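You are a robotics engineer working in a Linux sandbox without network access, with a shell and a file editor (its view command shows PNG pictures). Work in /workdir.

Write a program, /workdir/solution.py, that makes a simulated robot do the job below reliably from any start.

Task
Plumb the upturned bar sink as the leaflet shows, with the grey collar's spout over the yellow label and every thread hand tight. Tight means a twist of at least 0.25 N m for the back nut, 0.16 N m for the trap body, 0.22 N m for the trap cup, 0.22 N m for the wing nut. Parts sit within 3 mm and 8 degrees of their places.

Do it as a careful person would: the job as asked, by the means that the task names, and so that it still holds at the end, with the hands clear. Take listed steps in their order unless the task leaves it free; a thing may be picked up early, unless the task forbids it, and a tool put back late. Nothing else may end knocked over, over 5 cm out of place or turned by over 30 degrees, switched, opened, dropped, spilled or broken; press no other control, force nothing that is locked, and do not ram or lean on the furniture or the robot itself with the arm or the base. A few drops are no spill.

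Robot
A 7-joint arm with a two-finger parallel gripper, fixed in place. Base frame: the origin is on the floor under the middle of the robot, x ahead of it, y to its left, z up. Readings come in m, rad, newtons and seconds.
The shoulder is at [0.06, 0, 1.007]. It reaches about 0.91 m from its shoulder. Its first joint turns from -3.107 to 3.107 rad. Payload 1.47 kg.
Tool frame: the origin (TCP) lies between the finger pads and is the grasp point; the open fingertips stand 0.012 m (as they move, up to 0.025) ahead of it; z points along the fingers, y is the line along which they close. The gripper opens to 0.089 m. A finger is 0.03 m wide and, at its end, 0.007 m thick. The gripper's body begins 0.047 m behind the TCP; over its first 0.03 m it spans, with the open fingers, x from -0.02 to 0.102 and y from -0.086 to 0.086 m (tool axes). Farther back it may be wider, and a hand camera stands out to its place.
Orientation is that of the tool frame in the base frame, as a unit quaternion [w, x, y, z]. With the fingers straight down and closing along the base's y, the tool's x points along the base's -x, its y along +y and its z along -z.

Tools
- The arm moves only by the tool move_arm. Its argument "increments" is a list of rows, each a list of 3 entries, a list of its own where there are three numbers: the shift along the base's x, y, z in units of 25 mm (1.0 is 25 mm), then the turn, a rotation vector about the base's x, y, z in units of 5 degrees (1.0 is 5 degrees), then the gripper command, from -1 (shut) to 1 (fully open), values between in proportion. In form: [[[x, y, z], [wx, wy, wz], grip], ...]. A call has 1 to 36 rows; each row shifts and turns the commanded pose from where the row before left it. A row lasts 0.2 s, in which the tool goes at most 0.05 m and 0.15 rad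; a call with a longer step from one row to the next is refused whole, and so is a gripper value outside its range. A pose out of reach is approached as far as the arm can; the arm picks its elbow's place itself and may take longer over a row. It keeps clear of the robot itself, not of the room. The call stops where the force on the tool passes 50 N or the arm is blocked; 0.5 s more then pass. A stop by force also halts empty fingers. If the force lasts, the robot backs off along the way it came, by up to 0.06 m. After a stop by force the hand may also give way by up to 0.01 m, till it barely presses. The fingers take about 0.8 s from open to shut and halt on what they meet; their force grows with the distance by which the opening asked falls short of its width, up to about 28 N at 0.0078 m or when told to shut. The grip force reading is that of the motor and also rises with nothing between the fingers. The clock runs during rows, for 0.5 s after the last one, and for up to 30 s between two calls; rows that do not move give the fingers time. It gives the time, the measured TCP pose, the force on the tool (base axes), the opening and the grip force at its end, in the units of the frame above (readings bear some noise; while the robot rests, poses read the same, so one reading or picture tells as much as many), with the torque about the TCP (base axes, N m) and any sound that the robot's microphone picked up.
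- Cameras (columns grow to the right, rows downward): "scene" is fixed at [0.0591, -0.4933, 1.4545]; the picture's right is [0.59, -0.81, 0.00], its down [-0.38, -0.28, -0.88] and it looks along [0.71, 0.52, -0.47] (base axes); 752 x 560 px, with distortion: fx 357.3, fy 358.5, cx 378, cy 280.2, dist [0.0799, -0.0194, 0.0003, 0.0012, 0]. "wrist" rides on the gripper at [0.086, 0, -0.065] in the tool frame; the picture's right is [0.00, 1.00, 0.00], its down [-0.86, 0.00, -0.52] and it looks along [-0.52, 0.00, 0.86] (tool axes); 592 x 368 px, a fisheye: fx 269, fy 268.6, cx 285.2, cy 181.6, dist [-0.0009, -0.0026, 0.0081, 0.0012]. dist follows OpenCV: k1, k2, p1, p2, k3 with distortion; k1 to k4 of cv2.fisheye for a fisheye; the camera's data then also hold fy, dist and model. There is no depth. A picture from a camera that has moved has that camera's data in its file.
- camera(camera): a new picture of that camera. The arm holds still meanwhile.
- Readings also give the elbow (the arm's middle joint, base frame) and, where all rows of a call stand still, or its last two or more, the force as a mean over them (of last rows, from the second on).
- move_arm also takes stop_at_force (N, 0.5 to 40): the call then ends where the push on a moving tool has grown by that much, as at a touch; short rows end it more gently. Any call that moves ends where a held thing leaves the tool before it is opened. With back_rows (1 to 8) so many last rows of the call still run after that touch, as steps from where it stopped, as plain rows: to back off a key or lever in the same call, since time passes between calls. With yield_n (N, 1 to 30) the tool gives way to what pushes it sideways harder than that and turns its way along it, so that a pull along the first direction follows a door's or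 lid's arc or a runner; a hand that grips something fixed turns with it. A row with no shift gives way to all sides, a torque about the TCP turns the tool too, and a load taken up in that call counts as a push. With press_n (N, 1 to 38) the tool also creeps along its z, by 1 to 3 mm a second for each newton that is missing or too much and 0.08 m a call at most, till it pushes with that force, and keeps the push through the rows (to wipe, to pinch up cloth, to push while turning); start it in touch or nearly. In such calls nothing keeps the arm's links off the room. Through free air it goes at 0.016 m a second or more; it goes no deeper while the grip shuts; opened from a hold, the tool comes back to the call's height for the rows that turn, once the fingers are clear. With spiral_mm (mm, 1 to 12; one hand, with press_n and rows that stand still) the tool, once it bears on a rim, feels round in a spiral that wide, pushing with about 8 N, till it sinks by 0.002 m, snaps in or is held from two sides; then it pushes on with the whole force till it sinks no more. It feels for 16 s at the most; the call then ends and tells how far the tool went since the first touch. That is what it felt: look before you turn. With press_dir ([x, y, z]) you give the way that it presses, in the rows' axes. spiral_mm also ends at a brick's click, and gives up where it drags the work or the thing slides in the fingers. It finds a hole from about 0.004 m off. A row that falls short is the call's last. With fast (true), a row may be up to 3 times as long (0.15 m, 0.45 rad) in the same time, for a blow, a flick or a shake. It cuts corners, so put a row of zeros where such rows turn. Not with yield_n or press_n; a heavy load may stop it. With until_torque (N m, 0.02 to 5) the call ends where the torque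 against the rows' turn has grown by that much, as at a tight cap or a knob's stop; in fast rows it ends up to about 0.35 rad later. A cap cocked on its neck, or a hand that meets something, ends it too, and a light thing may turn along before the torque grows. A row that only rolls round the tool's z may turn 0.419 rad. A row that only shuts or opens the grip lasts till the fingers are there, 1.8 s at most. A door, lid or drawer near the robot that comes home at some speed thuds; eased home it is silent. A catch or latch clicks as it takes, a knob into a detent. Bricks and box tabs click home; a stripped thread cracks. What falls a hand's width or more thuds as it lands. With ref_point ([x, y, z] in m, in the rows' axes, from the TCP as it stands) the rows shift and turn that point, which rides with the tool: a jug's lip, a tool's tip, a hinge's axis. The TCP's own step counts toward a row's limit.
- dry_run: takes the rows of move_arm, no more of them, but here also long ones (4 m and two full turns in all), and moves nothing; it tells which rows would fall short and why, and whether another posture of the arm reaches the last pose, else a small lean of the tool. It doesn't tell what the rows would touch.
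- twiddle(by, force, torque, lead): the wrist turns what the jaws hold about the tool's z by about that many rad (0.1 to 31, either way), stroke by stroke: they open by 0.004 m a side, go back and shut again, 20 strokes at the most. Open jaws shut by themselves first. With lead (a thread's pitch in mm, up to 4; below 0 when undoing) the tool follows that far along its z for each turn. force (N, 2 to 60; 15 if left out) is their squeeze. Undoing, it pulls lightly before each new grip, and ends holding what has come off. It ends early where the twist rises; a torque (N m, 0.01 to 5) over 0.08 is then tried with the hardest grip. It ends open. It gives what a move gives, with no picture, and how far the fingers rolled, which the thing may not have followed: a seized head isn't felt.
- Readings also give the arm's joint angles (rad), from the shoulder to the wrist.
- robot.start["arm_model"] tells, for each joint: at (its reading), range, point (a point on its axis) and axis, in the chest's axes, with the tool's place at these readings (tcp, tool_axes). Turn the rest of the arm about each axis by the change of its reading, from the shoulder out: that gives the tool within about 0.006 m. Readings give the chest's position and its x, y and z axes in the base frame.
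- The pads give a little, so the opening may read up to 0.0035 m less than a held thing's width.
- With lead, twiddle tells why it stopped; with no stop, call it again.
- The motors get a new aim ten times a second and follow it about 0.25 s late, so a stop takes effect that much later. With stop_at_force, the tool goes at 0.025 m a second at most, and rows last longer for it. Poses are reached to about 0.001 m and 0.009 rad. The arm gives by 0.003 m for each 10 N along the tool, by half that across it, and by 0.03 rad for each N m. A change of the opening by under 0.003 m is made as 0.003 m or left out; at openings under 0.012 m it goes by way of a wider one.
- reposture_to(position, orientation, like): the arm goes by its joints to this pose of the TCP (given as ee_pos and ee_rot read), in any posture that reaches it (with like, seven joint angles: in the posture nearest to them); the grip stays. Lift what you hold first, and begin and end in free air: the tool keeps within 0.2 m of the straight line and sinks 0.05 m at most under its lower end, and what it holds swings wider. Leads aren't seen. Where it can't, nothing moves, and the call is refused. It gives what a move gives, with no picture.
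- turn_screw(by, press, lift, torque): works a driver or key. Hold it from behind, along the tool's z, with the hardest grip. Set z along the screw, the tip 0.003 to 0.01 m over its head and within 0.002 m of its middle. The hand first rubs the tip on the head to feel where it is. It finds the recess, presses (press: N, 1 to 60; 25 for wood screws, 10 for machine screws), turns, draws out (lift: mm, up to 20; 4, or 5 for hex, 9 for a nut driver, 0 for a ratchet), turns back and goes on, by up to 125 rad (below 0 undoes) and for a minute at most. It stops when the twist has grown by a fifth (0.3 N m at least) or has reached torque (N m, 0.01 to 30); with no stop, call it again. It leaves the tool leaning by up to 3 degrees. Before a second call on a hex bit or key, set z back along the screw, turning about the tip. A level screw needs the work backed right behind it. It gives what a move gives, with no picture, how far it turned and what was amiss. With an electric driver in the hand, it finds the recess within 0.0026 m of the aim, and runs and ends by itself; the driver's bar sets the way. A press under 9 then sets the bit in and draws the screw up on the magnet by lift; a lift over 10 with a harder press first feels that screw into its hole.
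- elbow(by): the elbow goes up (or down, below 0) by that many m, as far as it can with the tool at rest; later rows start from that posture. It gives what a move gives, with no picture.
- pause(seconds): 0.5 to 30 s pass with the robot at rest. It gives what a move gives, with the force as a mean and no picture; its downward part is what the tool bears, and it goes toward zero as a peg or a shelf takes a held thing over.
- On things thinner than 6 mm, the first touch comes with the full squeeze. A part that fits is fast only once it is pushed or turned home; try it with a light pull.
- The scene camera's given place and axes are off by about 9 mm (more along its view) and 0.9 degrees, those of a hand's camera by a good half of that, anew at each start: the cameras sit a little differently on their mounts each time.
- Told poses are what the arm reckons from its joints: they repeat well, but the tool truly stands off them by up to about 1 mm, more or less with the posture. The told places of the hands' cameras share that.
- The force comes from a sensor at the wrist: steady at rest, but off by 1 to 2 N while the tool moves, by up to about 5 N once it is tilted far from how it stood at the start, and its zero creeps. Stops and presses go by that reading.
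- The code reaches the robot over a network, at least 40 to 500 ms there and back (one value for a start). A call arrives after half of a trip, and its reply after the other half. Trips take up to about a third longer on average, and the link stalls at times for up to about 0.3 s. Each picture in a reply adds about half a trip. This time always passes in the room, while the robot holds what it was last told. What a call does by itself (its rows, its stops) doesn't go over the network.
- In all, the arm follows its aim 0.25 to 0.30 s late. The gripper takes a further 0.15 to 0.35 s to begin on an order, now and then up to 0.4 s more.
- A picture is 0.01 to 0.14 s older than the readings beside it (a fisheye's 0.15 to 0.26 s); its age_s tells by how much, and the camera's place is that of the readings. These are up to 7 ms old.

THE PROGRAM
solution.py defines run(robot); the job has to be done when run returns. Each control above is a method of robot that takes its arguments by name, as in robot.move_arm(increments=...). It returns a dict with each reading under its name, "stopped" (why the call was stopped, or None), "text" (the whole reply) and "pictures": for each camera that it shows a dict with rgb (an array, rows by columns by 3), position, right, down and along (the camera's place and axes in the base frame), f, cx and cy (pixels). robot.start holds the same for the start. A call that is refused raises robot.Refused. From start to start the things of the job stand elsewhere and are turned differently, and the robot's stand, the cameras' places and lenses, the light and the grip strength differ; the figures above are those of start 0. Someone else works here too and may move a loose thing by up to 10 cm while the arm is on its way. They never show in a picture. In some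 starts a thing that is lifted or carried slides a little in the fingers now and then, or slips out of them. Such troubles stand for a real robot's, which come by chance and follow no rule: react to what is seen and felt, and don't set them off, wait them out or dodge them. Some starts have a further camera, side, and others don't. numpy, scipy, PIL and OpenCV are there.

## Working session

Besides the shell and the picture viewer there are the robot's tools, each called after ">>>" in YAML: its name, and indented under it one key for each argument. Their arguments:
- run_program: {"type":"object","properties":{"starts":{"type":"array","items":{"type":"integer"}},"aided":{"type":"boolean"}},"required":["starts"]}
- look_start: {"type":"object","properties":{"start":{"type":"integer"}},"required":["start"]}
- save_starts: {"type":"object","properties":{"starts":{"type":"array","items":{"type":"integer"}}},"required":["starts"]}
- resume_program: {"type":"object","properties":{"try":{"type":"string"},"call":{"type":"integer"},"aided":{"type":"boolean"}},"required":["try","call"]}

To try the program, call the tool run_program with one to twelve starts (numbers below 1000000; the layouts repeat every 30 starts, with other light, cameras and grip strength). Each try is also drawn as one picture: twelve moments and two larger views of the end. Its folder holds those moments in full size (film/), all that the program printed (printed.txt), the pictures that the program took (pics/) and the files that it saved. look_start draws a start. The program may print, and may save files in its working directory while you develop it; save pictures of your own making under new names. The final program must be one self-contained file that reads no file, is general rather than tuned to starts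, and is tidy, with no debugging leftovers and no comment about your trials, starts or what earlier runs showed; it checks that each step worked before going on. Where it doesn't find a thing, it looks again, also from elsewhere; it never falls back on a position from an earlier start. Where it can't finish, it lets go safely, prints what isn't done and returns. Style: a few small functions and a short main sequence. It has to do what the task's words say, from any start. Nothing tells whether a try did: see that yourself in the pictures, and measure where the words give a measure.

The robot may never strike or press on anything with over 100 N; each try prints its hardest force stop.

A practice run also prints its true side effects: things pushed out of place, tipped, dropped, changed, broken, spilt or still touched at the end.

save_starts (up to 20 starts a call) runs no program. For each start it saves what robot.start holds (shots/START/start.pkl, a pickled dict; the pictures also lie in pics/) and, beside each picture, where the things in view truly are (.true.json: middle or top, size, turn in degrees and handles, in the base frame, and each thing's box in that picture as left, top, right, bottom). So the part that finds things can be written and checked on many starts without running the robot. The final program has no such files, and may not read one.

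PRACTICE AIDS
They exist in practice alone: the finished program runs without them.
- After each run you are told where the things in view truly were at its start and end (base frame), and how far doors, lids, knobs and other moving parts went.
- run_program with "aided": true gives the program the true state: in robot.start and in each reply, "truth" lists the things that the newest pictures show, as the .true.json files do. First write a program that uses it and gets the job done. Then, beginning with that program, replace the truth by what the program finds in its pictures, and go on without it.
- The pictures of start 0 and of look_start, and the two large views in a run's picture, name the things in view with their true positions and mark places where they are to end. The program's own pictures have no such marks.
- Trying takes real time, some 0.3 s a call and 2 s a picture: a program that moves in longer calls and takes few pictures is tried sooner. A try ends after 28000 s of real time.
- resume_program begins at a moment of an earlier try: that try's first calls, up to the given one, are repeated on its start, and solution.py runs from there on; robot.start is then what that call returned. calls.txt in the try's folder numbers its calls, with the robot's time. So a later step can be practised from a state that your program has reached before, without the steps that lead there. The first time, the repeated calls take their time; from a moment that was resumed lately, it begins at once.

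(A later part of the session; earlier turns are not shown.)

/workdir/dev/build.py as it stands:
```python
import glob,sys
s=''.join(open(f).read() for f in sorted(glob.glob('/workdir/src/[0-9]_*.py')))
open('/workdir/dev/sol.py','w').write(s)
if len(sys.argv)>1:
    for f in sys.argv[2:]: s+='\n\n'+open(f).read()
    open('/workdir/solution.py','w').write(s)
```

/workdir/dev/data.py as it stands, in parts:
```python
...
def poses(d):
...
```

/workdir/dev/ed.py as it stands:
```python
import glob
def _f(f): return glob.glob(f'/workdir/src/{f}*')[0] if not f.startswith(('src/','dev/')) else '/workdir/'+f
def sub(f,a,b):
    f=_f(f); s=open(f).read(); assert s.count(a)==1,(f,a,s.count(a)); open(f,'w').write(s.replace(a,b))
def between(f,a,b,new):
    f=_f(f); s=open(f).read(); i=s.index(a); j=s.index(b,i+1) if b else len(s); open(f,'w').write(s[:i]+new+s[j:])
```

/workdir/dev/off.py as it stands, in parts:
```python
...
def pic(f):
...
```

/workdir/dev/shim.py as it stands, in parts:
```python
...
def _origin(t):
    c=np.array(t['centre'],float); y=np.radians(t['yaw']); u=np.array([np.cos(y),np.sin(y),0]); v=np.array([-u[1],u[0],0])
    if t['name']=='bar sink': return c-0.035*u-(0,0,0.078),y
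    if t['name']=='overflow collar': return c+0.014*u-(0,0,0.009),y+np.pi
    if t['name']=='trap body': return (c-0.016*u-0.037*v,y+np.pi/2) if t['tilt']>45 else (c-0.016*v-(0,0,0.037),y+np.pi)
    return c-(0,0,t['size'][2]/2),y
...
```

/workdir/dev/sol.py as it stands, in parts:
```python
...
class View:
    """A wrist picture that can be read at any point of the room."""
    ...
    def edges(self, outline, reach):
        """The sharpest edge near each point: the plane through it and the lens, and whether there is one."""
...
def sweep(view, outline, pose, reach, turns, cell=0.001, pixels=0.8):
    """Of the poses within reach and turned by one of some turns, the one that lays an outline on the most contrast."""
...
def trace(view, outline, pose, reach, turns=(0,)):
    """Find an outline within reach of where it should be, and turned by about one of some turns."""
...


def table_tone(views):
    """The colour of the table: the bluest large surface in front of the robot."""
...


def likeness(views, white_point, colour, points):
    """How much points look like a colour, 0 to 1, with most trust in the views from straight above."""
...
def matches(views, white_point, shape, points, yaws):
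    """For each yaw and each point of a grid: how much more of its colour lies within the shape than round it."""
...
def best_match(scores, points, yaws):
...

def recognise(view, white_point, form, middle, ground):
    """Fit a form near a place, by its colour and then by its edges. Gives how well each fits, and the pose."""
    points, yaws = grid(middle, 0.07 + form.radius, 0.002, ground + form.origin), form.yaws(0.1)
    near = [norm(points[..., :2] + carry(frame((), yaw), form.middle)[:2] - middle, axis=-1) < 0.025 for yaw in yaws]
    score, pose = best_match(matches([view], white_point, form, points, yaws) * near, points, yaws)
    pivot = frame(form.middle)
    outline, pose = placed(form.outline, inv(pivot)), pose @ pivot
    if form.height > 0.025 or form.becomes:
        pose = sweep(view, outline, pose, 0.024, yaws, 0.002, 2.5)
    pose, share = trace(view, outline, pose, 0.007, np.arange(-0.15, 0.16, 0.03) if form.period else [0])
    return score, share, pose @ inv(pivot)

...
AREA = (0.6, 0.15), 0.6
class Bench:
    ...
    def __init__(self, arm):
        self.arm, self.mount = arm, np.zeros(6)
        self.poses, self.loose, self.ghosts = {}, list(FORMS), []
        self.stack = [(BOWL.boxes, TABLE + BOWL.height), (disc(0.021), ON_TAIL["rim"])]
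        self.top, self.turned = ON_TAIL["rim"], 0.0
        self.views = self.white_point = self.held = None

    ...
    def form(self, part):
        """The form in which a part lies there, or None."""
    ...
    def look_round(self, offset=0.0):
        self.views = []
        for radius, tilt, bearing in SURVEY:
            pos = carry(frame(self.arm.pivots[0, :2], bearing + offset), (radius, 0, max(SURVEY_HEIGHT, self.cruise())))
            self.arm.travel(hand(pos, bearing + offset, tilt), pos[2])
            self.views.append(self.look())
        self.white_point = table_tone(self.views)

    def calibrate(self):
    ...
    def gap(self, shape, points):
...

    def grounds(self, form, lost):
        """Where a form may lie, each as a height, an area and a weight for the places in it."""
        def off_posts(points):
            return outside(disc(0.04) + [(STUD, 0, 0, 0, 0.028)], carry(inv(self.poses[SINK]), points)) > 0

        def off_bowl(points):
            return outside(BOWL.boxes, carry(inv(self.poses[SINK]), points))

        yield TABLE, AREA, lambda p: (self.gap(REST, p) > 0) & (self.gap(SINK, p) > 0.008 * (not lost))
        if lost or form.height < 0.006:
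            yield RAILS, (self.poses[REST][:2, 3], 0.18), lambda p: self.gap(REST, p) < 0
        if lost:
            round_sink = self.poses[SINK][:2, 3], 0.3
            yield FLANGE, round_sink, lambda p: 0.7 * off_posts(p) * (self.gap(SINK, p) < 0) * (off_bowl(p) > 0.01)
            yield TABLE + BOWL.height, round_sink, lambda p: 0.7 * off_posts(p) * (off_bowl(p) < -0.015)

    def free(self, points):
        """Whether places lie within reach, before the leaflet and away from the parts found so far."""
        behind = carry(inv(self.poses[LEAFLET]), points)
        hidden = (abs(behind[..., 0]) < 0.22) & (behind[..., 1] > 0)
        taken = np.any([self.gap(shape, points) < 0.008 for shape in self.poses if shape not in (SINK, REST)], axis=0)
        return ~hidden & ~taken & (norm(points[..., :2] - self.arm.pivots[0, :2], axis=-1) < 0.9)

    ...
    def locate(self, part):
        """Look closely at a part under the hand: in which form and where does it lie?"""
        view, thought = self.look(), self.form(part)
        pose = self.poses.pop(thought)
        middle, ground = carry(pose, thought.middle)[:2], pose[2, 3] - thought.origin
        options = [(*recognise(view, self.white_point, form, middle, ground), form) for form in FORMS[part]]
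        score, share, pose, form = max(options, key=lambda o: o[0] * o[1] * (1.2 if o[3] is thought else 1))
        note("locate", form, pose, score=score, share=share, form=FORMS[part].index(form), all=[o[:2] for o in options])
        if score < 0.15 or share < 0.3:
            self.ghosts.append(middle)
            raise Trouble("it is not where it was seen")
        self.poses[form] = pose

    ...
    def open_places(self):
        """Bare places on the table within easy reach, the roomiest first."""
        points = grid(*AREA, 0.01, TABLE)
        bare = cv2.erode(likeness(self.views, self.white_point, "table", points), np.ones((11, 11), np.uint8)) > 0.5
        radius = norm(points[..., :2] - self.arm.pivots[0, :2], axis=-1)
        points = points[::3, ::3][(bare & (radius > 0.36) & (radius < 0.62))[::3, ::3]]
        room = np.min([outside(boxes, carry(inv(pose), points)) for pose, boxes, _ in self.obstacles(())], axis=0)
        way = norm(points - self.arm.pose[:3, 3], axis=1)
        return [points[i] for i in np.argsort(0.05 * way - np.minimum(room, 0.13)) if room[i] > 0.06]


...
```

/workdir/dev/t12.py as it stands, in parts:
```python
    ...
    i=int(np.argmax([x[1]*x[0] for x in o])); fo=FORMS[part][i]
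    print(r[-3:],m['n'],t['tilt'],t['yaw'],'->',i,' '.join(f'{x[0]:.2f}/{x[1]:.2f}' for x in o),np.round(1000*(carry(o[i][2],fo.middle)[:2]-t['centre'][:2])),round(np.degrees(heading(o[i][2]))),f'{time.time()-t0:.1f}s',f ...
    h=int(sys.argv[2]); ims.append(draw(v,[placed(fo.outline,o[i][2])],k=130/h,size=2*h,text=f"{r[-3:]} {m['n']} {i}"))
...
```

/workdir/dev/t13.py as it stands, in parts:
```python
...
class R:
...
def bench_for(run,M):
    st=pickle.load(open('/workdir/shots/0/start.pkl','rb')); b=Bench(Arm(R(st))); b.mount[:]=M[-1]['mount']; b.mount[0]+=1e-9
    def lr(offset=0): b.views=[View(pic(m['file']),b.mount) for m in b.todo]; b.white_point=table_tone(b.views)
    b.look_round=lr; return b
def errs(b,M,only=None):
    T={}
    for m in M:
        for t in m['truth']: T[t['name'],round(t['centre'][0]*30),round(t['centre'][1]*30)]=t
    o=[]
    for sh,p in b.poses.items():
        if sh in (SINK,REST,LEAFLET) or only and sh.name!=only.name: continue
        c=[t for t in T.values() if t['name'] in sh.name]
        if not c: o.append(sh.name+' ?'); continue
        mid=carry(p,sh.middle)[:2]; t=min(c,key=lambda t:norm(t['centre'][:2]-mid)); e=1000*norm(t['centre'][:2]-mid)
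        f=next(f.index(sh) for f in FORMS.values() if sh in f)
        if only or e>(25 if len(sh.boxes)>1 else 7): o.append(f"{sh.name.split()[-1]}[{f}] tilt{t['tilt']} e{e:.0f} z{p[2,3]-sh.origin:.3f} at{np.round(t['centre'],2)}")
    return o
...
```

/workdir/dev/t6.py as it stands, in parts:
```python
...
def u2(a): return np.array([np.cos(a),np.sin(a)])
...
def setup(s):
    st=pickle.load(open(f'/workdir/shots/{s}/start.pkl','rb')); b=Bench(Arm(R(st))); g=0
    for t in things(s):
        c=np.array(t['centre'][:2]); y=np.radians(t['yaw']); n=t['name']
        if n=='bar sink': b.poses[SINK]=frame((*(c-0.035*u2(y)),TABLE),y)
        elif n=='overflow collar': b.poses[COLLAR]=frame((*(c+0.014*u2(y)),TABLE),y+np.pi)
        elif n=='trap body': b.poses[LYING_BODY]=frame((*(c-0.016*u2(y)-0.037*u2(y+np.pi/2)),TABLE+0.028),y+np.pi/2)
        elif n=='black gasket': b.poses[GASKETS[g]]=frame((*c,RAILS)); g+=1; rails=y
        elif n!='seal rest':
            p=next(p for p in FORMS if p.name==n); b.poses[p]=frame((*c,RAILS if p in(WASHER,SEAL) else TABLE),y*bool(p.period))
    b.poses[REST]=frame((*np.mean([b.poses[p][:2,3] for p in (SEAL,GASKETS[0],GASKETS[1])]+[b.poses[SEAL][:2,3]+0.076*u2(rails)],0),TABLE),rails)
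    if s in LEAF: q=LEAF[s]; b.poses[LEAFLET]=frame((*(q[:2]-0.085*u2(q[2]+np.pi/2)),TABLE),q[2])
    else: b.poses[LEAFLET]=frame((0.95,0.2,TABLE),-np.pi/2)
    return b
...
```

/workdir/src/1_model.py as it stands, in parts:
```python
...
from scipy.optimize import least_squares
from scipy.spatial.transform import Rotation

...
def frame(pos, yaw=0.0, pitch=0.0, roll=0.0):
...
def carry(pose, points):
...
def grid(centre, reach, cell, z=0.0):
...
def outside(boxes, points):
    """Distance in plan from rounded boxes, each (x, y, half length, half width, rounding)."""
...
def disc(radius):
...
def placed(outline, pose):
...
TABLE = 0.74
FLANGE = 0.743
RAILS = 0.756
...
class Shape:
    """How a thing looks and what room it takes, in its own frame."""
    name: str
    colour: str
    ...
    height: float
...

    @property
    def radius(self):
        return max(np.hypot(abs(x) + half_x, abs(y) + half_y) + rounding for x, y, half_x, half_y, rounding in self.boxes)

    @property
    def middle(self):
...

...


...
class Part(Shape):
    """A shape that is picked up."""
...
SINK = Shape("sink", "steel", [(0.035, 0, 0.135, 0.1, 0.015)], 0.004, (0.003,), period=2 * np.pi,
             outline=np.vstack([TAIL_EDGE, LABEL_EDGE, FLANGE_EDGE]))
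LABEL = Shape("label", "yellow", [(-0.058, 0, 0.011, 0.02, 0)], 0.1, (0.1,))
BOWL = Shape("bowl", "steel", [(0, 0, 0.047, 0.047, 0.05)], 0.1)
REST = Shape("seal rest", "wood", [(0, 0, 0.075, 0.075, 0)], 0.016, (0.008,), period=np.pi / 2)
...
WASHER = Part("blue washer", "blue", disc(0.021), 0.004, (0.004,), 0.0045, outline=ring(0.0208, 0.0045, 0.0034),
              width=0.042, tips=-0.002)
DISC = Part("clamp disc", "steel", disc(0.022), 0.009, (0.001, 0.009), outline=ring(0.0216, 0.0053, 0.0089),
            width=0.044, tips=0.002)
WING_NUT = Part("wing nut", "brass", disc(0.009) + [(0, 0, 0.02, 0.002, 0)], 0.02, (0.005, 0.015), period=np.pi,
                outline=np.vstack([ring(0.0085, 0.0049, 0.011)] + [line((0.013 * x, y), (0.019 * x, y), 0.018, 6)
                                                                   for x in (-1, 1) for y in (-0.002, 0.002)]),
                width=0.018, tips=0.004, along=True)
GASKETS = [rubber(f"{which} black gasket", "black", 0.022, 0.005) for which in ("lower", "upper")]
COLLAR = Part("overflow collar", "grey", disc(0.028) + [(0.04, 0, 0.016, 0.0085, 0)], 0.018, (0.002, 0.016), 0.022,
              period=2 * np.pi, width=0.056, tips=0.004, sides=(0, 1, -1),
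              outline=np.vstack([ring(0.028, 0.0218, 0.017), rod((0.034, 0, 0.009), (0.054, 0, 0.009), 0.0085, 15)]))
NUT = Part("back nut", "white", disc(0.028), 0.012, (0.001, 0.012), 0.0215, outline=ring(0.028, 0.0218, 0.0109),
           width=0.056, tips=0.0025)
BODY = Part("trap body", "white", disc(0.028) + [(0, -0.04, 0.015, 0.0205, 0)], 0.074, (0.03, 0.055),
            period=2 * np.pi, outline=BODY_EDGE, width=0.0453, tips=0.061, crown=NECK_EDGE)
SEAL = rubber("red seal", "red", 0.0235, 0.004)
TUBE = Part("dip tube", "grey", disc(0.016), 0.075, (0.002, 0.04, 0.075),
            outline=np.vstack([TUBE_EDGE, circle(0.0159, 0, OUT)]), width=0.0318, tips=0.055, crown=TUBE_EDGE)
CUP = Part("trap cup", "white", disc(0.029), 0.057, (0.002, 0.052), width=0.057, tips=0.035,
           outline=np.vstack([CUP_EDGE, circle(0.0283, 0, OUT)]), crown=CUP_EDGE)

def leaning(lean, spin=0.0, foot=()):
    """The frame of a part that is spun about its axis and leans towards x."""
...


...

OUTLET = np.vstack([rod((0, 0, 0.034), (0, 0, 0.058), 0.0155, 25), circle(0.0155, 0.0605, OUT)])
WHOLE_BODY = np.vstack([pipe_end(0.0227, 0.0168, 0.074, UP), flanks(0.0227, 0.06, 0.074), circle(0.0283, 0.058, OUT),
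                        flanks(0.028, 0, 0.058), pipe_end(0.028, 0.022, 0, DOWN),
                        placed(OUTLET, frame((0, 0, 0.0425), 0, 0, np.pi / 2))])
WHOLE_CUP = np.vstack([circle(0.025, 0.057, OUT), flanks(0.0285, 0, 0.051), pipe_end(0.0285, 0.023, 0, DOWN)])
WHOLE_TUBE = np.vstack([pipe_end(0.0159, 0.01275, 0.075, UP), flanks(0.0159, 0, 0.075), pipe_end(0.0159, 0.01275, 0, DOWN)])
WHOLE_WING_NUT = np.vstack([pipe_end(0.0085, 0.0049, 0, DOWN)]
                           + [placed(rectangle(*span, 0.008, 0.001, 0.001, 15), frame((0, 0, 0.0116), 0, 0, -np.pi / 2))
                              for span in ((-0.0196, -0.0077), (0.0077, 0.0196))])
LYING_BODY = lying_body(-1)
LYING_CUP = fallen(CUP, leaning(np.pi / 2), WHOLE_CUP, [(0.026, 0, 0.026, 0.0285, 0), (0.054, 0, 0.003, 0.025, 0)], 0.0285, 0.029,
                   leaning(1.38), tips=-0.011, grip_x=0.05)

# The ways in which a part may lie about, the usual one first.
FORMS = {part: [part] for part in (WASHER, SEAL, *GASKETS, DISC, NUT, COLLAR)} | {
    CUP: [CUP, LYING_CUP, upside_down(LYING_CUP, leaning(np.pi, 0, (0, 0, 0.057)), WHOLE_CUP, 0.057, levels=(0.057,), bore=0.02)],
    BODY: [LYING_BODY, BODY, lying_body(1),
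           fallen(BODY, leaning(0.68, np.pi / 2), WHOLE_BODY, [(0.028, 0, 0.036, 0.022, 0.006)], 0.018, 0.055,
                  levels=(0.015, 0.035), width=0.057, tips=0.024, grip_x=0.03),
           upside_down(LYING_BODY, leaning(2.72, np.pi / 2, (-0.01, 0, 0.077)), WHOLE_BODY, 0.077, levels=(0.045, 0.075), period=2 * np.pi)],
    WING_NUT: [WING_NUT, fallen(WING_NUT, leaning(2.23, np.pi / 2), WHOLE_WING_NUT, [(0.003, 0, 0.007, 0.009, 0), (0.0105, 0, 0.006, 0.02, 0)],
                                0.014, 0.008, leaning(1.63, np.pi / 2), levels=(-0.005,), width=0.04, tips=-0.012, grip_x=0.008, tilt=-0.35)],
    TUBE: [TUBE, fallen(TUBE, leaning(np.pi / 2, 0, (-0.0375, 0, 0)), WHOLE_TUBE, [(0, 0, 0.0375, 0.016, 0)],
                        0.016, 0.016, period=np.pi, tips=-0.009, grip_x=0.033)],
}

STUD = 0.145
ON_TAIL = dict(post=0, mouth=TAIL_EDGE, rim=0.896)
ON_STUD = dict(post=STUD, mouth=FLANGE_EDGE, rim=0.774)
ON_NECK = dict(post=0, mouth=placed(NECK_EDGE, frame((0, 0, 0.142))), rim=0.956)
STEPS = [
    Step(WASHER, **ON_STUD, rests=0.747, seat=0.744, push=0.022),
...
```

View /tmp/a.png

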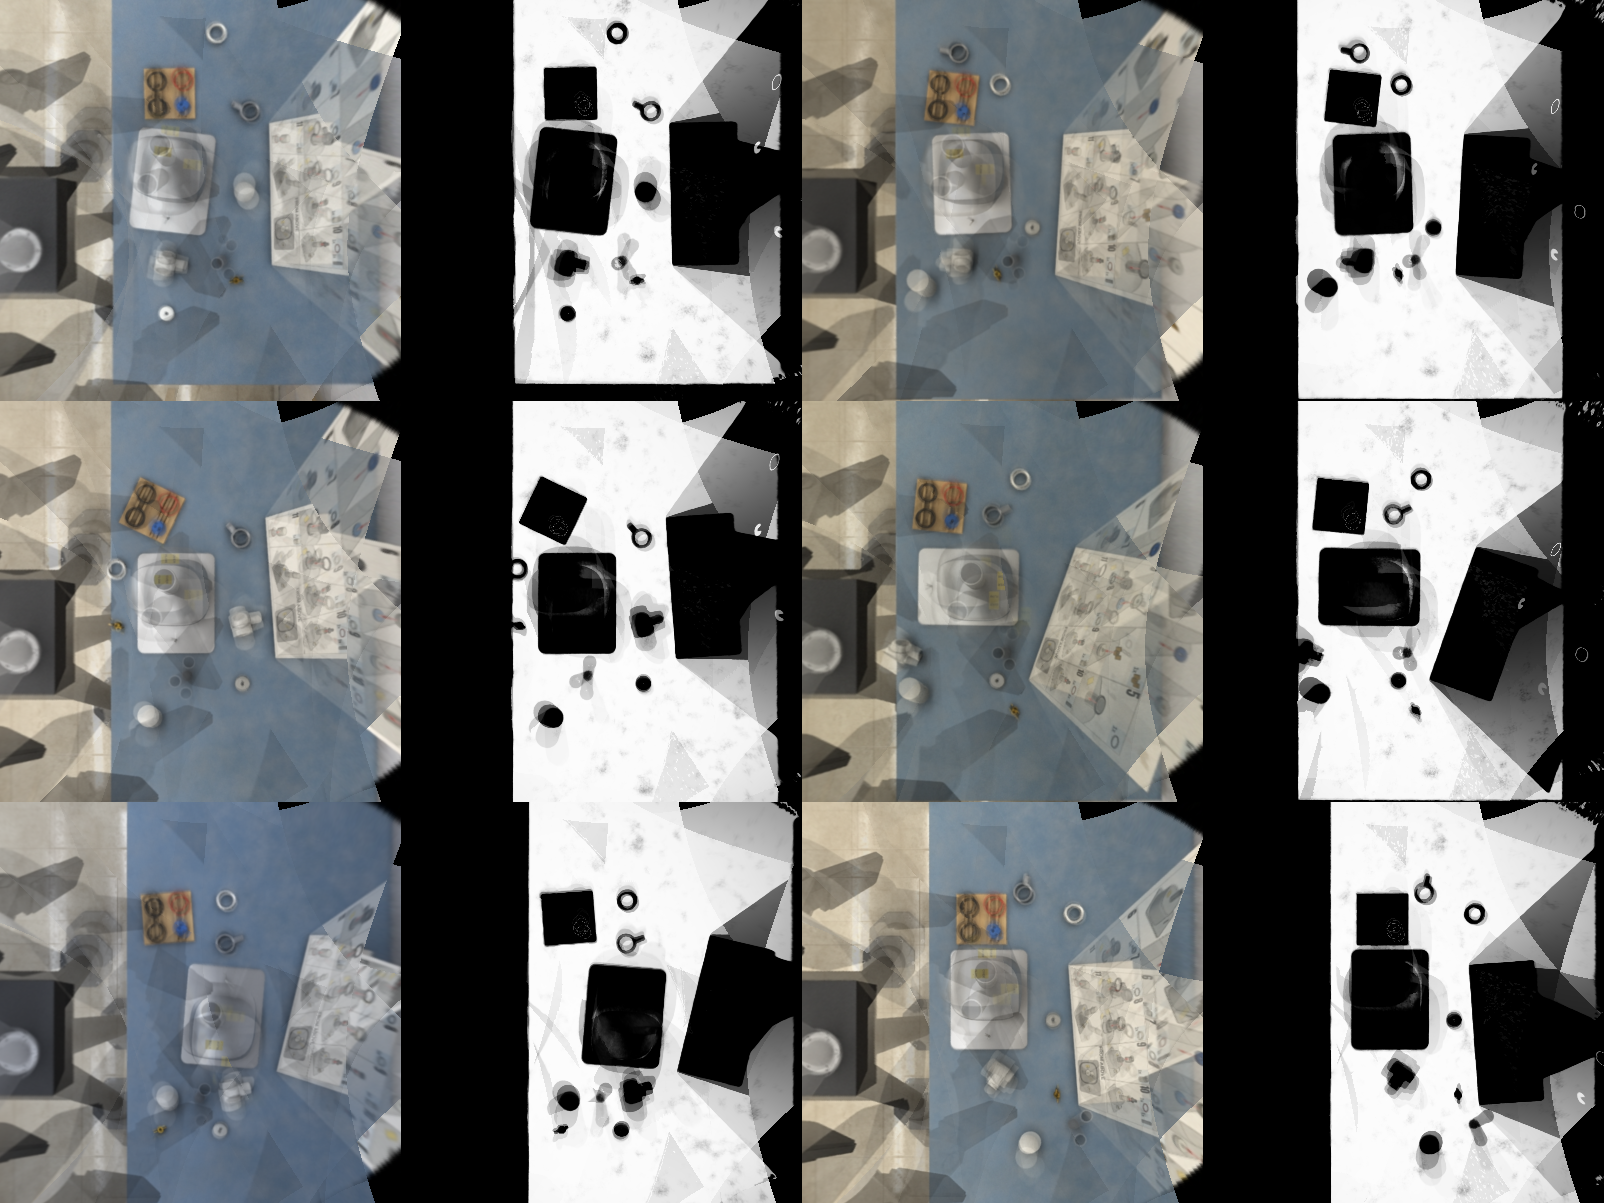

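```bash
cd /workdir/dev; cat > p.py <<'E'
from ed import *
sub('1_','''    @property
    def middle(self):
        return np.array([*self.boxes[0][:2], 0])

''','')
sub('1_','from scipy.spatial.transform','from scipy.spatial import ConvexHull\nfrom scipy.spatial.transform')
between('1_','def leaning(','OUTLET = ','''def leaning(lean, x, z=0.0, spin=0.0):
    """The frame of a part that has its foot at x and z, is spun about its axis and leans towards x."""
    return frame((x, 0, z), 0, lean) @ frame((), spin)


def fallen(part, edges, lie, boxes, height, **rest):
    """A part as it lies when it is not upright; unless laid says otherwise, the hand tips it the whole way back."""
    usual = dict(period=2 * np.pi, along=True, width=part.width, becomes=part, laid=lie)
    return Part(part.name, part.colour, boxes, height, outline=placed(edges, lie), **usual | rest)


def lying_body(side):
    boxes = [(0, 0, 0.029, 0.028, 0), (0.037, 0, 0.008, 0.0225, 0), (0.0135, 0.045 * side, 0.015, 0.0155, 0)]
    return fallen(BODY, WHOLE_BODY, leaning(np.pi / 2, -0.029, 0, np.pi / 2 + 1.36 * side), boxes, 0.029,
                  origin=0.028, tips=-0.011, grip_x=0.047)


''')
between('1_','LYING_BODY = ','STUD = ','''
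LYING_BODY = lying_body(-1)
PROPPED_BODY = fallen(BODY, WHOLE_BODY, leaning(0.68, -0.028, 0.018, np.pi / 2), [(0, 0, 0.036, 0.022, 0.006)], 0.073,
                      levels=(0.033, 0.053), width=0.057, tips=0.042)
UPTURNED_BODY = fallen(BODY, WHOLE_BODY, leaning(2.72, -0.01, 0.077, np.pi / 2), disc(0.029), 0.08, levels=(0.045, 0.075),
                       width=0.057, tips=0.051, becomes=LYING_BODY, laid=leaning(1.15, 0, 0.05))
LYING_CUP = fallen(CUP, WHOLE_CUP, leaning(np.pi / 2, -0.026), [(0, 0, 0.026, 0.0285, 0), (0.028, 0, 0.003, 0.025, 0)], 0.029,
                   origin=0.0285, tips=-0.011, grip_x=0.024, laid=leaning(1.38, -0.026))
UPTURNED_CUP = fallen(CUP, WHOLE_CUP, leaning(np.pi, 0, 0.057), disc(0.029), 0.057, levels=(0.057,), bore=0.02, period=0,
                      along=False, tips=0.031, becomes=LYING_CUP, laid=leaning(1.3, 0, 0.03))
LYING_TUBE = fallen(TUBE, WHOLE_TUBE, leaning(np.pi / 2, -0.0375), [(0, 0, 0.0375, 0.016, 0)], 0.016, period=np.pi,
                    origin=0.016, tips=-0.009, grip_x=0.033)
LYING_WING_NUT = fallen(WING_NUT, WHOLE_WING_NUT, leaning(2.23, -0.0075, 0.014, np.pi / 2),
                        [(-0.0045, 0, 0.007, 0.009, 0), (0.003, 0, 0.006, 0.02, 0)], 0.022, levels=(0.009,),
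                        width=0.04, tips=0.002, tilt=-0.35, laid=leaning(1.63, -0.0075, 0.014, np.pi / 2))

# The ways in which a part may lie about, the usual one first.
FORMS = {part: [part] for part in (WASHER, SEAL, *GASKETS, DISC, NUT, COLLAR)} | {
    CUP: [CUP, LYING_CUP, UPTURNED_CUP], BODY: [LYING_BODY, BODY, lying_body(1), PROPPED_BODY, UPTURNED_BODY],
    WING_NUT: [WING_NUT, LYING_WING_NUT], TUBE: [TUBE, LYING_TUBE]}

''')
between('2_','def recognise(',None,'''def recognise(view, white_point, form, place, ground):
    """Fit a form near a place, by its colour and then by its edges. Gives how well each fits, and the pose."""
    points, yaws = grid(place, 0.04 + form.radius, 0.002, ground + form.origin), form.yaws(0.1)
    near = norm(points[..., :2] - place, axis=-1) < 0.025
    score, pose = best_match(matches([view], white_point, form, points, yaws) * near, points, yaws)
    if form.height > 0.025 or form.becomes:
        pose = sweep(view, form.outline, pose, 0.024, yaws, 0.002, 2.5)
    pose, share = trace(view, form.outline, pose, 0.007, np.arange(-0.15, 0.16, 0.03) if form.period else [0])
    return score, share, pose
''')
sub('4_','''        middle, ground = carry(pose, thought.middle)[:2], pose[2, 3] - thought.origin
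        options = [(*recognise(view, self.white_point, form, middle, ground), form)''','''        place, ground = pose[:2, 3], pose[2, 3] - thought.origin
        options = [(*recognise(view, self.white_point, form, place, ground), form)''')
sub('4_','self.ghosts.append(middle)','self.ghosts.append(place)')
sub('4_','self.views = self.white_point = self.held = None','self.views = self.white_point = self.bare = self.held = None')
sub('4_','''        self.white_point = table_tone(self.views)
''','''        self.white_point, points = table_tone(self.views), grid(*AREA, 0.01, TABLE)
        bare = cv2.erode(likeness(self.views, self.white_point, "table", points), np.ones((11, 11), np.uint8)) > 0.5
        self.bare = points[bare]
''')
sub('4_','''        """Whether places lie within reach, before the leaflet and away from the parts found so far."""
''','''        """Whether places lie over the table, within reach, before the leaflet and away from the parts found so far."""
        sides = ConvexHull(self.bare[:, :2]).equations
        on_table = (points[..., :2] @ sides[:, :2].T + sides[:, 2]).max(-1) < 0.058
''')
sub('4_','return ~hidden & ~taken &','return on_table & ~hidden & ~taken &')
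sub('4_','''        points = grid(*AREA, 0.01, TABLE)
        bare = cv2.erode(likeness(self.views, self.white_point, "table", points), np.ones((11, 11), np.uint8)) > 0.5
        radius = norm(points[..., :2] - self.arm.pivots[0, :2], axis=-1)
        points = points[::3, ::3][(bare & (radius > 0.36) & (radius < 0.62))[::3, ::3]]
''','''        radius = norm(self.bare[:, :2] - self.arm.pivots[0, :2], axis=-1)
        points = self.bare[(radius > 0.36) & (radius < 0.62) & (np.round(100 * self.bare[:, :2]) % 3 == 0).all(1)]
''')
between('4_','    def grounds(','    def free(','''    def grounds(self, form, lost):
        """Where a form may lie, each as a height, an area and a weight for the places in it."""
        def off(boxes, points):
            return outside(boxes, carry(inv(self.poses[SINK]), points))

        yield TABLE, AREA, lambda p: (self.gap(REST, p) > 0) & (self.gap(SINK, p) > 0.008 * (not lost))
        if lost or form.height < 0.006:
            yield RAILS, (self.poses[REST][:2, 3], 0.18), lambda p: self.gap(REST, p) < 0
        if lost:
            area, stud = (self.poses[SINK][:2, 3], 0.3), [(STUD, 0, 0, 0, 0.028)]
            yield FLANGE, area, lambda p: 0.7 * (self.gap(SINK, p) < 0) * (off(BOWL.boxes, p) > 0.01) * (off(stud, p) > 0)
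            marks = disc(0.04) + LABEL.boxes * (form.colour == "brass")
            yield TABLE + BOWL.height, area, lambda p: 0.7 * (off(BOWL.boxes, p) < -0.015) * (off(marks, p) > 0.005)

''')
sub('dev/shim.py',"(c-0.016*u-0.037*v,y+np.pi/2)","(c-0.016*u-0.008*v,y+np.pi/2)")
sub('dev/t6.py',"0.037*u2(y+np.pi/2)","0.008*u2(y+np.pi/2)")
sub('dev/t13.py',"mid=carry(p,sh.middle)[:2]","mid=p[:2,3]")
sub('dev/t13.py',"""    def lr(offset=0): b.views=[View(pic(m['file']),b.mount) for m in b.todo]; b.white_point=table_tone(b.views)
    b.look_round=lr; return b""","""    b.arm.travel=lambda *a,**k:None; b.look=lambda: View(pic(b.todo[len(b.views)]['file']),b.mount); return b""")
sub('dev/t12.py',"carry(o[i][2],fo.middle)[:2]","o[i][2][:2,3]")
E
python3 p.py; cd ..; python3 dev/build.py; cd dev; (python3 t13.py 037_start15{0,1} 034_start{120,121} 032_start{102,108,110} > /tmp/o1 2>&1 &  python3 t13.py 038_start{3,4,5,10} ; wait; cat /tmp/o1); python3 t12.py "trap body" 110 | cut -c1-100 > /tmp/o1 & python3 t12.py "wing nut" 45 | tail -4; wait; grep -v ' 90 ' /tmp/o1;  grep  ' 90 ' /tmp/o1 | cut -c1-28 | tr '\n' ' '
```

```text
038_start3 ['nut[1] tilt128 e3 z0.740 at[0.37 0.12 0.75]'] 0.44 4
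038_start3 ['body[0] tilt92 e369 z0.740 at[0.66 0.09 0.77]'] 0.59 9
038_start3 ['tube[1] tilt89 e14 z0.740 at[0.56 0.01 0.76]'] 0.37 4
038_start3 ['cup[1] tilt90 e6 z0.740 at[ 0.42 -0.19  0.77]'] 0.66 5
038_start4 ['nut[0] tilt0 e3 z0.740 at[ 0.59 -0.07  0.75]'] 0.5 4
038_start4 ['body[0] tilt90 e122 z0.740 at[ 0.28 -0.46  0.02]'] 0.42 9
038_start4 ['tube[1] tilt90 e2 z0.740 at[ 0.71 -0.2   0.76]'] 0.63 4
038_start4 ['cup[1] tilt90 e4 z0.740 at[ 0.33 -0.35  0.77]'] 0.41 4
038_start5 ['nut[1] tilt0 e3 z0.743 at[0.39 0.05 0.75]'] 0.24 4
038_start5 ['body[3] tilt156 e4 z0.740 at[ 0.55 -0.21  0.78]'] 0.51 9
038_start5 ['tube[1] tilt90 e1 z0.740 at[0.69 0.13 0.76]'] 0.63 4
038_start5 ['cup[1] tilt167 e247 z0.740 at[ 0.4  -0.04  0.77]'] 0.48 4
038_start10 ['nut[1] tilt128 e4 z0.740 at[ 0.57 -0.18  0.75]'] 0.57 4
038_start10 ['body[0] tilt90 e111 z0.740 at[ 0.32 -0.01  0.76]'] 0.57 9
038_start10 ['tube[1] tilt90 e4 z0.740 at[0.41 0.04 0.76]'] 0.55 4
038_start10 ['cup[1] tilt0 e11 z0.740 at[ 0.35 -0.13  0.77]'] 0.6 4
037_start150 14 [] wing 0.57
037_start151 14 [] wing 0.47
034_start120 14 [] wing 0.56
034_start121 14 [] wing 0.49
032_start102 14 [] wing 0.55
032_start108 14 [] wing 0.43
032_start110 14 ['gasket[0] tilt0 e8 z0.756 at[0.46 0.43 0.76]', 'disc[0] tilt0 e7 z0.740 at[ 0.49 -0.19  0.74]', 'nut[0] tilt0 e8 z0.740 at[0.64 0.64 0.75]', 'cup[0] tilt0 e9 z0.740 at[0.72 0.17 0.77]'] wing 0.43
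t10 139 128 -58.0 -> 1 0.57/0.39 0.71/0.62 [-0.  0.] -149 1.4s
t10 143 128 -58.0 -> 1 0.58/0.47 0.71/0.57 [-1. -0.] -146 1.3s
t12 197 128 146.0 -> 1 0.57/0.41 0.69/0.62 [ 1. -0.] -124 1.5s
t12 201 128 146.0 -> 1 0.60/0.51 0.70/0.68 [-0. -1.] -126 1.4s
151 563 0 -111.0 -> 1 0.45/0.22 0.47/0.74 0.46/0.27 0.43/0.22 0.37/0.20 [-14.   5.] 69 6.5s
120 507 0 -138.0 -> 1 0.46/0.27 0.48/0.73 0.46/0.15 0.43/0.23 0.40/0.25 [-9. 12.] 41 5.7s
121 545 0 -114.0 -> 1 0.45/0.24 0.48/0.74 0.45/0.26 0.41/0.28 0.40/0.21 [-15.   7.] 67 5.2s
132 539 39 -119.0 -> 3 0.39/0.25 0.40/0.28 0.39/0.26 0.33/0.50 0.29/0.29 [-10.  -1.] -14 6.4s
rt3 147 92 -2.0 -> 0 0.49/0.51 0.47/0.24 0.51/0.29 0.40/0.30 0.30/0.27 [-18.  -5.] 80 5.6s
rt3 153 92 -2.0 -> 0 0.53/0.44 0.45/0.25 0.45/0.25 0.41/0.24 0.33/0.26 [-17.  -6.] 81 5.6s
rt3 158 92 -2.0 -> 0 0.56/0.57 0.52/0.28 0.52/0.29 0.45/0.26 0.31/0.26 [-17.  -6.] 81 5.5s
rt5 172 156 -81.0 -> 4 0.51/0.20 0.56/0.32 0.51/0.22 0.52/0.31 0.54/0.39 [8. 1.] 7 5.4s
rt5 176 156 -81.0 -> 4 0.50/0.24 0.52/0.25 0.49/0.29 0.48/0.32 0.50/0.39 [8. 1.] 9 5.8s
151 537 90 -93.0 -> 0 0.50/0 120 449 90 11.0 -> 0 0.69/0. 120 480 90 0.0 -> 0 0.54/0.5 121 479 90 -93.0 -> 0 0.55/0 124 501 90 178.0 -> 0 0.56/0 132 510 90 -71.0 -> 0 0.54/0 132 546 90 -163.0 -> 2 0.51/ 132 572 90 -163.0 -> 2 0.54/ 132 598 90 -163.0 -> 2 0.54/ rt6 170 90 -82.0 -> 0 0.66/0 rt6 174 90 -82.0 -> 0 0.70/0 t10 147 90 -24.0 -> 0 0.60/0 t10 151 90 -24.0 -> 0 0.65/0 t12 205 90 -134.0 -> 0 0.65/ t12 209 90 -134.0 -> 0 0.63/ 
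```

```bash
cd /workdir; python3 dev/build.py x dev/shim.py
```

```text
(no output)
```

>>> run_program:
  starts: [186,187,188,189,190,191]
  aided: true

```text
start 186: the program ran to its end; ended at 1393 s after 702 calls; force stops 0; side effects: none; picture: runs/039_start186/film.png
truly, at the start (base frame, m): bar sink middle [0.616, 0.073, 0.818], turned 94.0 degrees; black gasket middle [0.542, 0.385, 0.758], turned -100.0 degrees; overflow collar middle [0.743, 0.331, 0.749], turned -142.0 degrees; black gasket middle [0.529, 0.311, 0.758], turned -100.0 degrees; dip tube middle [0.689, -0.233, 0.777], turned -48.0 degrees; red seal middle [0.616, 0.372, 0.758], turned -100.0 degrees; blue washer middle [0.603, 0.298, 0.758], turned -100.0 degrees; clamp disc middle [0.587, -0.261, 0.744], turned -141.0 degrees; back nut middle [0.418, 0.268, 0.746], turned 56.0 degrees; trap body middle [0.492, -0.207, 0.765], turned -82.0 degrees; trap cup middle [0.669, -0.151, 0.768], turned -130.0 degrees; wing nut middle [0.44, 0.054, 0.75], turned 112.0 degrees
truly, at the end (base frame, m): bar sink middle [0.616, 0.073, 0.818], turned 94.0 degrees; black gasket middle [0.62, 0.037, 0.865], turned -135.0 degrees; overflow collar middle [0.619, 0.024, 0.854], turned 93.0 degrees; black gasket middle [0.619, 0.038, 0.842], turned -130.0 degrees; dip tube middle [0.619, 0.038, 0.944], turned -31.0 degrees; red seal middle [0.619, 0.038, 0.942], turned -139.0 degrees; clamp disc middle [0.608, 0.182, 0.752], turned -20.0 degrees; back nut middle [0.619, 0.038, 0.874], turned -2.0 degrees; trap body middle [0.603, 0.036, 0.919], turned 98.0 degrees; trap cup middle [0.619, 0.038, 0.973], turned -123.0 degrees; wing nut middle [0.608, 0.182, 0.767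], turned 113.0 degrees
All parts are fitted.

start 187: the program ran to its end; ended at 1355 s after 697 calls; force stops 0; side effects: none; picture: runs/039_start187/film.png
truly, at the start (base frame, m): bar sink middle [0.546, 0.181, 0.818], turned -2.0 degrees; black gasket middle [0.395, 0.435, 0.758], turned -92.0 degrees; overflow collar middle [0.615, 0.513, 0.749], turned -114.0 degrees; black gasket middle [0.393, 0.359, 0.758], turned -92.0 degrees; dip tube middle [0.502, -0.014, 0.777], turned -2.0 degrees; red seal middle [0.471, 0.433, 0.758], turned -92.0 degrees; blue washer middle [0.469, 0.357, 0.758], turned -92.0 degrees; clamp disc middle [0.345, 0.07, 0.744], turned 172.0 degrees; back nut middle [0.489, 0.544, 0.746], turned 178.0 degrees; trap body middle [0.493, -0.112, 0.765], turned 169.0 degrees; trap cup middle [0.585, -0.245, 0.768], turned 27.0 degrees; wing nut middle [0.697, -0.092, 0.75], turned -59.0 degrees; seal rest middle [0.432, 0.396, 0.748], turned -92.0 degrees
truly, at the end (base frame, m): bar sink middle [0.545, 0.181, 0.818], turned -2.0 degrees; black gasket middle [0.511, 0.182, 0.865], turned -120.0 degrees; overflow collar middle [0.496, 0.182, 0.854], turned -3.0 degrees; black gasket middle [0.511, 0.181, 0.842], turned -115.0 degrees; dip tube middle [0.511, 0.182, 0.944], turned 12.0 degrees; red seal middle [0.511, 0.182, 0.942], turned -133.0 degrees; blue washer middle [0.655, 0.177, 0.746], turned 175.0 degrees; clamp disc middle [0.655, 0.177, 0.752], turned 180.0 degrees; back nut middle [0.51, 0.182, 0.874], turned 144.0 degrees; trap body middle [0.509, 0.197, 0.919], turned 3.0 degrees; trap cup middle [0.51, 0.182, 0.973], turned 60.0 degrees; wing nut middle [0.655, 0.177, 0.767],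 turned 18.0 degrees; seal rest middle [0.433, 0.397, 0.748], turned -92.0 degrees
red seal: the hand did not get through (stopped in row 4: the held thing left the tool; the commanded pose is now the measured one)
All parts are fitted.

start 188: the program ran to its end; ended at 216 s after 167 calls; force stops 0; side effects: none; picture: runs/039_start188/film.png
truly, at the start (base frame, m): bar sink middle [0.454, 0.063, 0.818], turned -167.0 degrees; black gasket middle [0.376, 0.346, 0.758], turned -73.0 degrees; overflow collar middle [0.632, 0.299, 0.749], turned 40.0 degrees; black gasket middle [0.399, 0.273, 0.758], turned -73.0 degrees; dip tube middle [0.696, -0.173, 0.777], turned -43.0 degrees; red seal middle [0.449, 0.369, 0.758], turned -73.0 degrees; blue washer middle [0.471, 0.296, 0.758], turned -73.0 degrees; clamp disc middle [0.679, 0.008, 0.744], turned -151.0 degrees; back nut middle [0.715, 0.448, 0.746], turned -3.0 degrees; trap body middle [0.458, -0.172, 0.765], turned -108.0 degrees; trap cup middle [0.574, -0.154, 0.768], turned 168.0 degrees; wing nut middle [0.535, -0.288, 0.75], turned 146.0 degrees; seal rest middle [0.424, 0.321, 0.748], turned -73.0 degrees
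truly, at the end (base frame, m): bar sink middle [0.454, 0.063, 0.818], turned -167.0 degrees; overflow collar middle [0.632, 0.299, 0.749], turned 40.0 degrees; dip tube middle [0.696, -0.173, 0.777], turned -43.0 degrees; clamp disc middle [0.679, 0.008, 0.744], turned -151.0 degrees; back nut middle [0.715, 0.448, 0.746], turned -3.0 degrees; trap body middle [0.458, -0.172, 0.765], turned -108.0 degrees; trap cup middle [0.574, -0.154, 0.768], turned 168.0 degrees; wing nut middle [0.535, -0.288, 0.75], turned 146.0 degrees
blue washer: the hand finds no room at its place
blue washer: the hand finds no room at its place
blue washer: the hand finds no room at its place
blue washer: the hand finds no room at its place
blue washer: the hand finds no room at its place
blue washer: the hand finds no room at its place
Not done: blue washer, clamp disc, wing nut, lower black gasket, overflow collar, upper black gasket, back nut, trap body, red seal, dip tube, trap cup

start 189: the program ran to its end; ended at 1164 s after 676 calls; force stops 0; side effects: none; picture: runs/039_start189/film.png
truly, at the start (base frame, m): bar sink middle [0.49, 0.124, 0.818], turned 1.0 degrees; black gasket middle [0.427, 0.387, 0.758], turned -90.0 degrees; overflow collar middle [0.69, 0.356, 0.749], turned 37.0 degrees; black gasket middle [0.427, 0.311, 0.758], turned -90.0 degrees; dip tube middle [0.654, -0.179, 0.777], turned -134.0 degrees; red seal middle [0.503, 0.387, 0.758], turned -90.0 degrees; blue washer middle [0.503, 0.311, 0.758], turned -90.0 degrees; clamp disc middle [0.499, -0.304, 0.744], turned -172.0 degrees; back nut middle [0.39, 0.504, 0.746], turned -68.0 degrees; trap body middle [0.467, -0.108, 0.765], turned -56.0 degrees; trap cup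 middle [0.608, -0.064, 0.768], turned -152.0 degrees; wing nut middle [0.385, -0.252, 0.75], turned -75.0 degrees; seal rest middle [0.465, 0.349, 0.748], turned -90.0 degrees
truly, at the end (base frame, m): bar sink middle [0.49, 0.124, 0.818], turned 1.0 degrees; black gasket middle [0.455, 0.124, 0.842], turned -119.0 degrees; overflow collar middle [0.441, 0.124, 0.854], turned -1.0 degrees; black gasket middle [0.455, 0.124, 0.865], turned -119.0 degrees; dip tube middle [0.654, -0.179, 0.777], turned -134.0 degrees; red seal middle [0.428, 0.414, 0.751], turned -36.0 degrees; clamp disc middle [0.599, 0.127, 0.752], turned -135.0 degrees; back nut middle [0.455, 0.124, 0.874], turned -111.0 degrees; trap body middle [0.452, 0.139, 0.92], turned 9.0 degrees; trap cup middle [0.608, -0.064, 0.768], turned -152.0 degrees; wing nut middle [0.6, 0.127, 0.767], turned 17.0 degrees; seal rest middle [0.466, 0.349, 0.748], turned -90.0 degrees
red seal: the hand did not get through (stopped in row 4: the held thing left the tool; the commanded pose is now the measured one)
red seal: the fingers did not close on it
red seal: the fingers did not close on it
red seal: the fingers did not close on it
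red seal: the fingers did not close on it
red seal: it is not where it was seen
Not done: red seal, dip tube, trap cup

start 190: the program ran to its end; ended at 883 s after 471 calls; force stops 0; side effects: none; picture: runs/039_start190/film.png
truly, at the start (base frame, m): bar sink middle [0.498, 0.193, 0.818], turned 179.0 degrees; black gasket middle [0.379, 0.477, 0.758], turned -96.0 degrees; overflow collar middle [0.583, 0.412, 0.749], turned -154.0 degrees; black gasket middle [0.371, 0.401, 0.758], turned -96.0 degrees; dip tube middle [0.611, -0.004, 0.777], turned 110.0 degrees; red seal middle [0.454, 0.469, 0.758], turned -96.0 degrees; blue washer middle [0.447, 0.393, 0.758], turned -96.0 degrees; clamp disc middle [0.585, -0.087, 0.744], turned 107.0 degrees; back nut middle [0.651, 0.513, 0.746], turned -156.0 degrees; trap body middle [0.32, -0.007, 0.765], turned -24.0 degrees; trap cup middle [0.351, -0.127, 0.768], turned 167.0 degrees; wing nut middle [0.637, -0.177, 0.75], turned -49.0 degrees
truly, at the end (base frame, m): bar sink middle [0.499, 0.191, 0.818], turned 178.0 degrees; black gasket middle [0.379, 0.477, 0.758], turned -96.0 degrees; overflow collar middle [0.546, 0.189, 0.854], turned 178.0 degrees; black gasket middle [0.533, 0.191, 0.842], turned -126.0 degrees; dip tube middle [0.611, -0.004, 0.777], turned 110.0 degrees; red seal middle [0.454, 0.469, 0.758], turned -96.0 degrees; blue washer middle [0.388, 0.196, 0.746], turned -4.0 degrees; clamp disc middle [0.388, 0.197, 0.752], turned -101.0 degrees; back nut middle [0.651, 0.513, 0.746], turned -156.0 degrees; trap body middle [0.32, -0.007, 0.765], turned -24.0 degrees; trap cup middle [0.351, -0.127, 0.768], turned 167.0 degrees; wing nut middle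 [0.389, 0.196, 0.767], turned 6.0 degrees; waste leaflet middle [0.839, 0.082, 0.873], turned -109.0 degrees
overflow collar: its spout does not come over the label
overflow collar: it is not where it was seen
overflow collar: it is not where it was seen
overflow collar: the fingers met something on the way down
overflow collar: it is not where it was seen
overflow collar: it is not where it was seen
Not done: overflow collar, upper black gasket, back nut, trap body, red seal, dip tube, trap cup

start 191: the program ran to its end; ended at 1345 s after 696 calls; force stops 0; side effects: none; picture: runs/039_start191/film.png
truly, at the start (base frame, m): bar sink middle [0.532, 0.154, 0.818], turned -87.0 degrees; black gasket middle [0.485, 0.478, 0.758], turned -85.0 degrees; overflow collar middle [0.736, 0.042, 0.749], turned -61.0 degrees; black gasket middle [0.491, 0.402, 0.758], turned -85.0 degrees; dip tube middle [0.676, -0.066, 0.777], turned 176.0 degrees; red seal middle [0.561, 0.484, 0.758], turned -85.0 degrees; blue washer middle [0.567, 0.408, 0.758], turned -85.0 degrees; clamp disc middle [0.597, -0.052, 0.744], turned 131.0 degrees; back nut middle [0.728, 0.357, 0.746], turned 176.0 degrees; trap body middle [0.404, -0.079, 0.765], turned -95.0 degrees; trap cup middle [0.391, -0.204, 0.768], turned -100.0 degrees; wing nut middle [0.463, -0.267, 0.75], turned -107.0 degrees
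truly, at the end (base frame, m): bar sink middle [0.531, 0.155, 0.818], turned -87.0 degrees; black gasket middle [0.531, 0.189, 0.865], turned -116.0 degrees; overflow collar middle [0.529, 0.203, 0.854], turned -87.0 degrees; black gasket middle [0.53, 0.19, 0.842], turned -108.0 degrees; dip tube middle [0.531, 0.19, 0.944], turned -162.0 degrees; red seal middle [0.529, 0.191, 0.942], turned -119.0 degrees; clamp disc middle [0.537, 0.045, 0.752], turned 26.0 degrees; back nut middle [0.53, 0.19, 0.874], turned 104.0 degrees; trap body middle [0.545, 0.192, 0.919], turned -82.0 degrees; trap cup middle [0.53, 0.19, 0.973], turned -58.0 degrees; wing nut middle [0.536, 0.045, 0.767], turned 101.0 degrees
trap body: the fingers did not close on it
All parts are fitted.
```

```bash
cd /workdir; cat dev/lg.py | head -20; grep -n '@@' runs/039_start18{7,9}/log.txt runs/039_start19{0,1}/log.txt | cut -c1-100; grep -n '##' runs/039_start188/log.txt | head -16 | cut -c1-170
```

```text
# compact view of a log: lg.py run from to [grep-out regex]
import sys,re
run,a,b=sys.argv[1],int(sys.argv[2]),int(sys.argv[3]); skip=sys.argv[4] if len(sys.argv)>4 else None
n=0
for l in open(f'/workdir/runs/{run}/log.txt'):
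    m=re.match(r'(\d+) ',l)
    if m: n=int(m.group(1))
    if a<=n<=b and not(skip and re.search(skip,l)):
        l=re.sub(r'^(\d+) [\d.]+ ',r'\1 ',l); l=l.replace(' mov','').replace(', ',' ').replace('stopped in row','row').replace('; the commanded pose is now the measured one','')
        l=re.sub(r'the force on the tool changed.*','force',l); l=re.sub(r'the torque.*','torque',l); l=re.sub(r'(?<![\d])0\.(\d)',r'.\1',l)
        print(l.rstrip()[:190])
runs/039_start187/log.txt:650:@@ red seal: the hand did not get through (stopped in row 4: the held 
runs/039_start187/log.txt:842:@@ All parts are fitted.
runs/039_start189/log.txt:632:@@ red seal: the hand did not get through (stopped in row 4: the held 
runs/039_start189/log.txt:671:@@ red seal: the fingers did not close on it
runs/039_start189/log.txt:709:@@ red seal: the fingers did not close on it
runs/039_start189/log.txt:743:@@ red seal: the fingers did not close on it
runs/039_start189/log.txt:781:@@ red seal: the fingers did not close on it
runs/039_start189/log.txt:811:@@ red seal: it is not where it was seen
runs/039_start189/log.txt:813:@@ Not done: red seal, dip tube, trap cup
runs/039_start190/log.txt:411:@@ overflow collar: its spout does not come over the label
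runs/039_start190/log.txt:445:@@ overflow collar: it is not where it was seen
runs/039_start190/log.txt:479:@@ overflow collar: it is not where it was seen
runs/039_start190/log.txt:519:@@ overflow collar: the fingers met something on the way down
runs/039_start190/log.txt:554:@@ overflow collar: it is not where it was seen
runs/039_start190/log.txt:590:@@ overflow collar: it is not where it was seen
runs/039_start190/log.txt:593:@@ Not done: overflow collar, upper black gasket, back nut, trap body,
runs/039_start191/log.txt:563:@@ trap body: the fingers did not close on it
runs/039_start191/log.txt:841:@@ All parts are fitted.
41:## calibrated sink share=0.91 at [0.4883 0.0707 0.74  ] yaw -167.5 ERR [ 0.2 -0.2  0. ] -0.5 tilt 0
42:## survey blue washer score=0.73 at [0.471 0.297 0.756] yaw 0.0 ERR [-0.  1.  0.] 73.0 tilt 0
43:## survey red seal score=0.72 at [0.45  0.369 0.756] yaw 0.0 ERR [1. 0. 0.] 73.0 tilt 0
44:## survey lower black gasket score=0.58 at [0.378 0.348 0.756] yaw 0.0 ERR [2.  2.  0.5] 73.0 tilt 0
45:## survey upper black gasket score=0.57 at [0.399 0.273 0.756] yaw 0.0 ERR [-0.   0.   0.5] 73.0 tilt 0
46:## survey clamp disc score=0.79 at [0.681 0.006 0.74 ] yaw 0.0 ERR [ 2.  -2.   0.5] 151.0 tilt 0
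47:## survey back nut score=0.55 at [0.717 0.45  0.74 ] yaw 0.0 ERR [2. 2. 0.] 3.0 tilt 0
48:## survey overflow collar score=0.49 at [0.645 0.309 0.74 ] yaw -142.3 ERR [2.3 1.  0. ] -2.3 tilt 0
49:## survey trap cup score=0.58 at [ 0.573 -0.156  0.74 ] yaw 0.0 ERR [-1.  -2.   0.5] -168.0 tilt 0
50:## survey trap body score=0.66 at [ 0.453 -0.153  0.768] yaw -16.2 ERR [-2.3  1.3  3. ] 1.8 tilt 90
51:## survey wing nut score=0.55 at [ 0.537 -0.288  0.74 ] yaw 149.0 ERR [ 2. -0.  0.] 3.0 tilt 0
52:## survey dip tube score=0.39 at [ 0.696 -0.174  0.74 ] yaw 0.0 ERR [ 0.  -1.   0.5] 43.0 tilt 0
56:## locate blue washer score=0.86 share=0.69 form=0 all=[[0.86, 0.69]] at [0.4717 0.2959 0.756 ] yaw 0.0 ERR [ 0.7 -0.1  0. ] 73.0 tilt 0
62:## took blue washer  at [0.4717 0.2959 0.756 ] yaw 107.2 ERR [ 0.7 -0.1  0. ] -179.8 tilt 0
67:## track sink share=0.58 at [0.488  0.0703 0.74  ] yaw -167.5 ERR [-0.1 -0.6  0. ] -0.5 tilt 0
71:## track sink share=0.44 at [0.4889 0.0704 0.74  ] yaw -167.5 ERR [ 0.8 -0.5  0. ] -0.5 tilt 0
```

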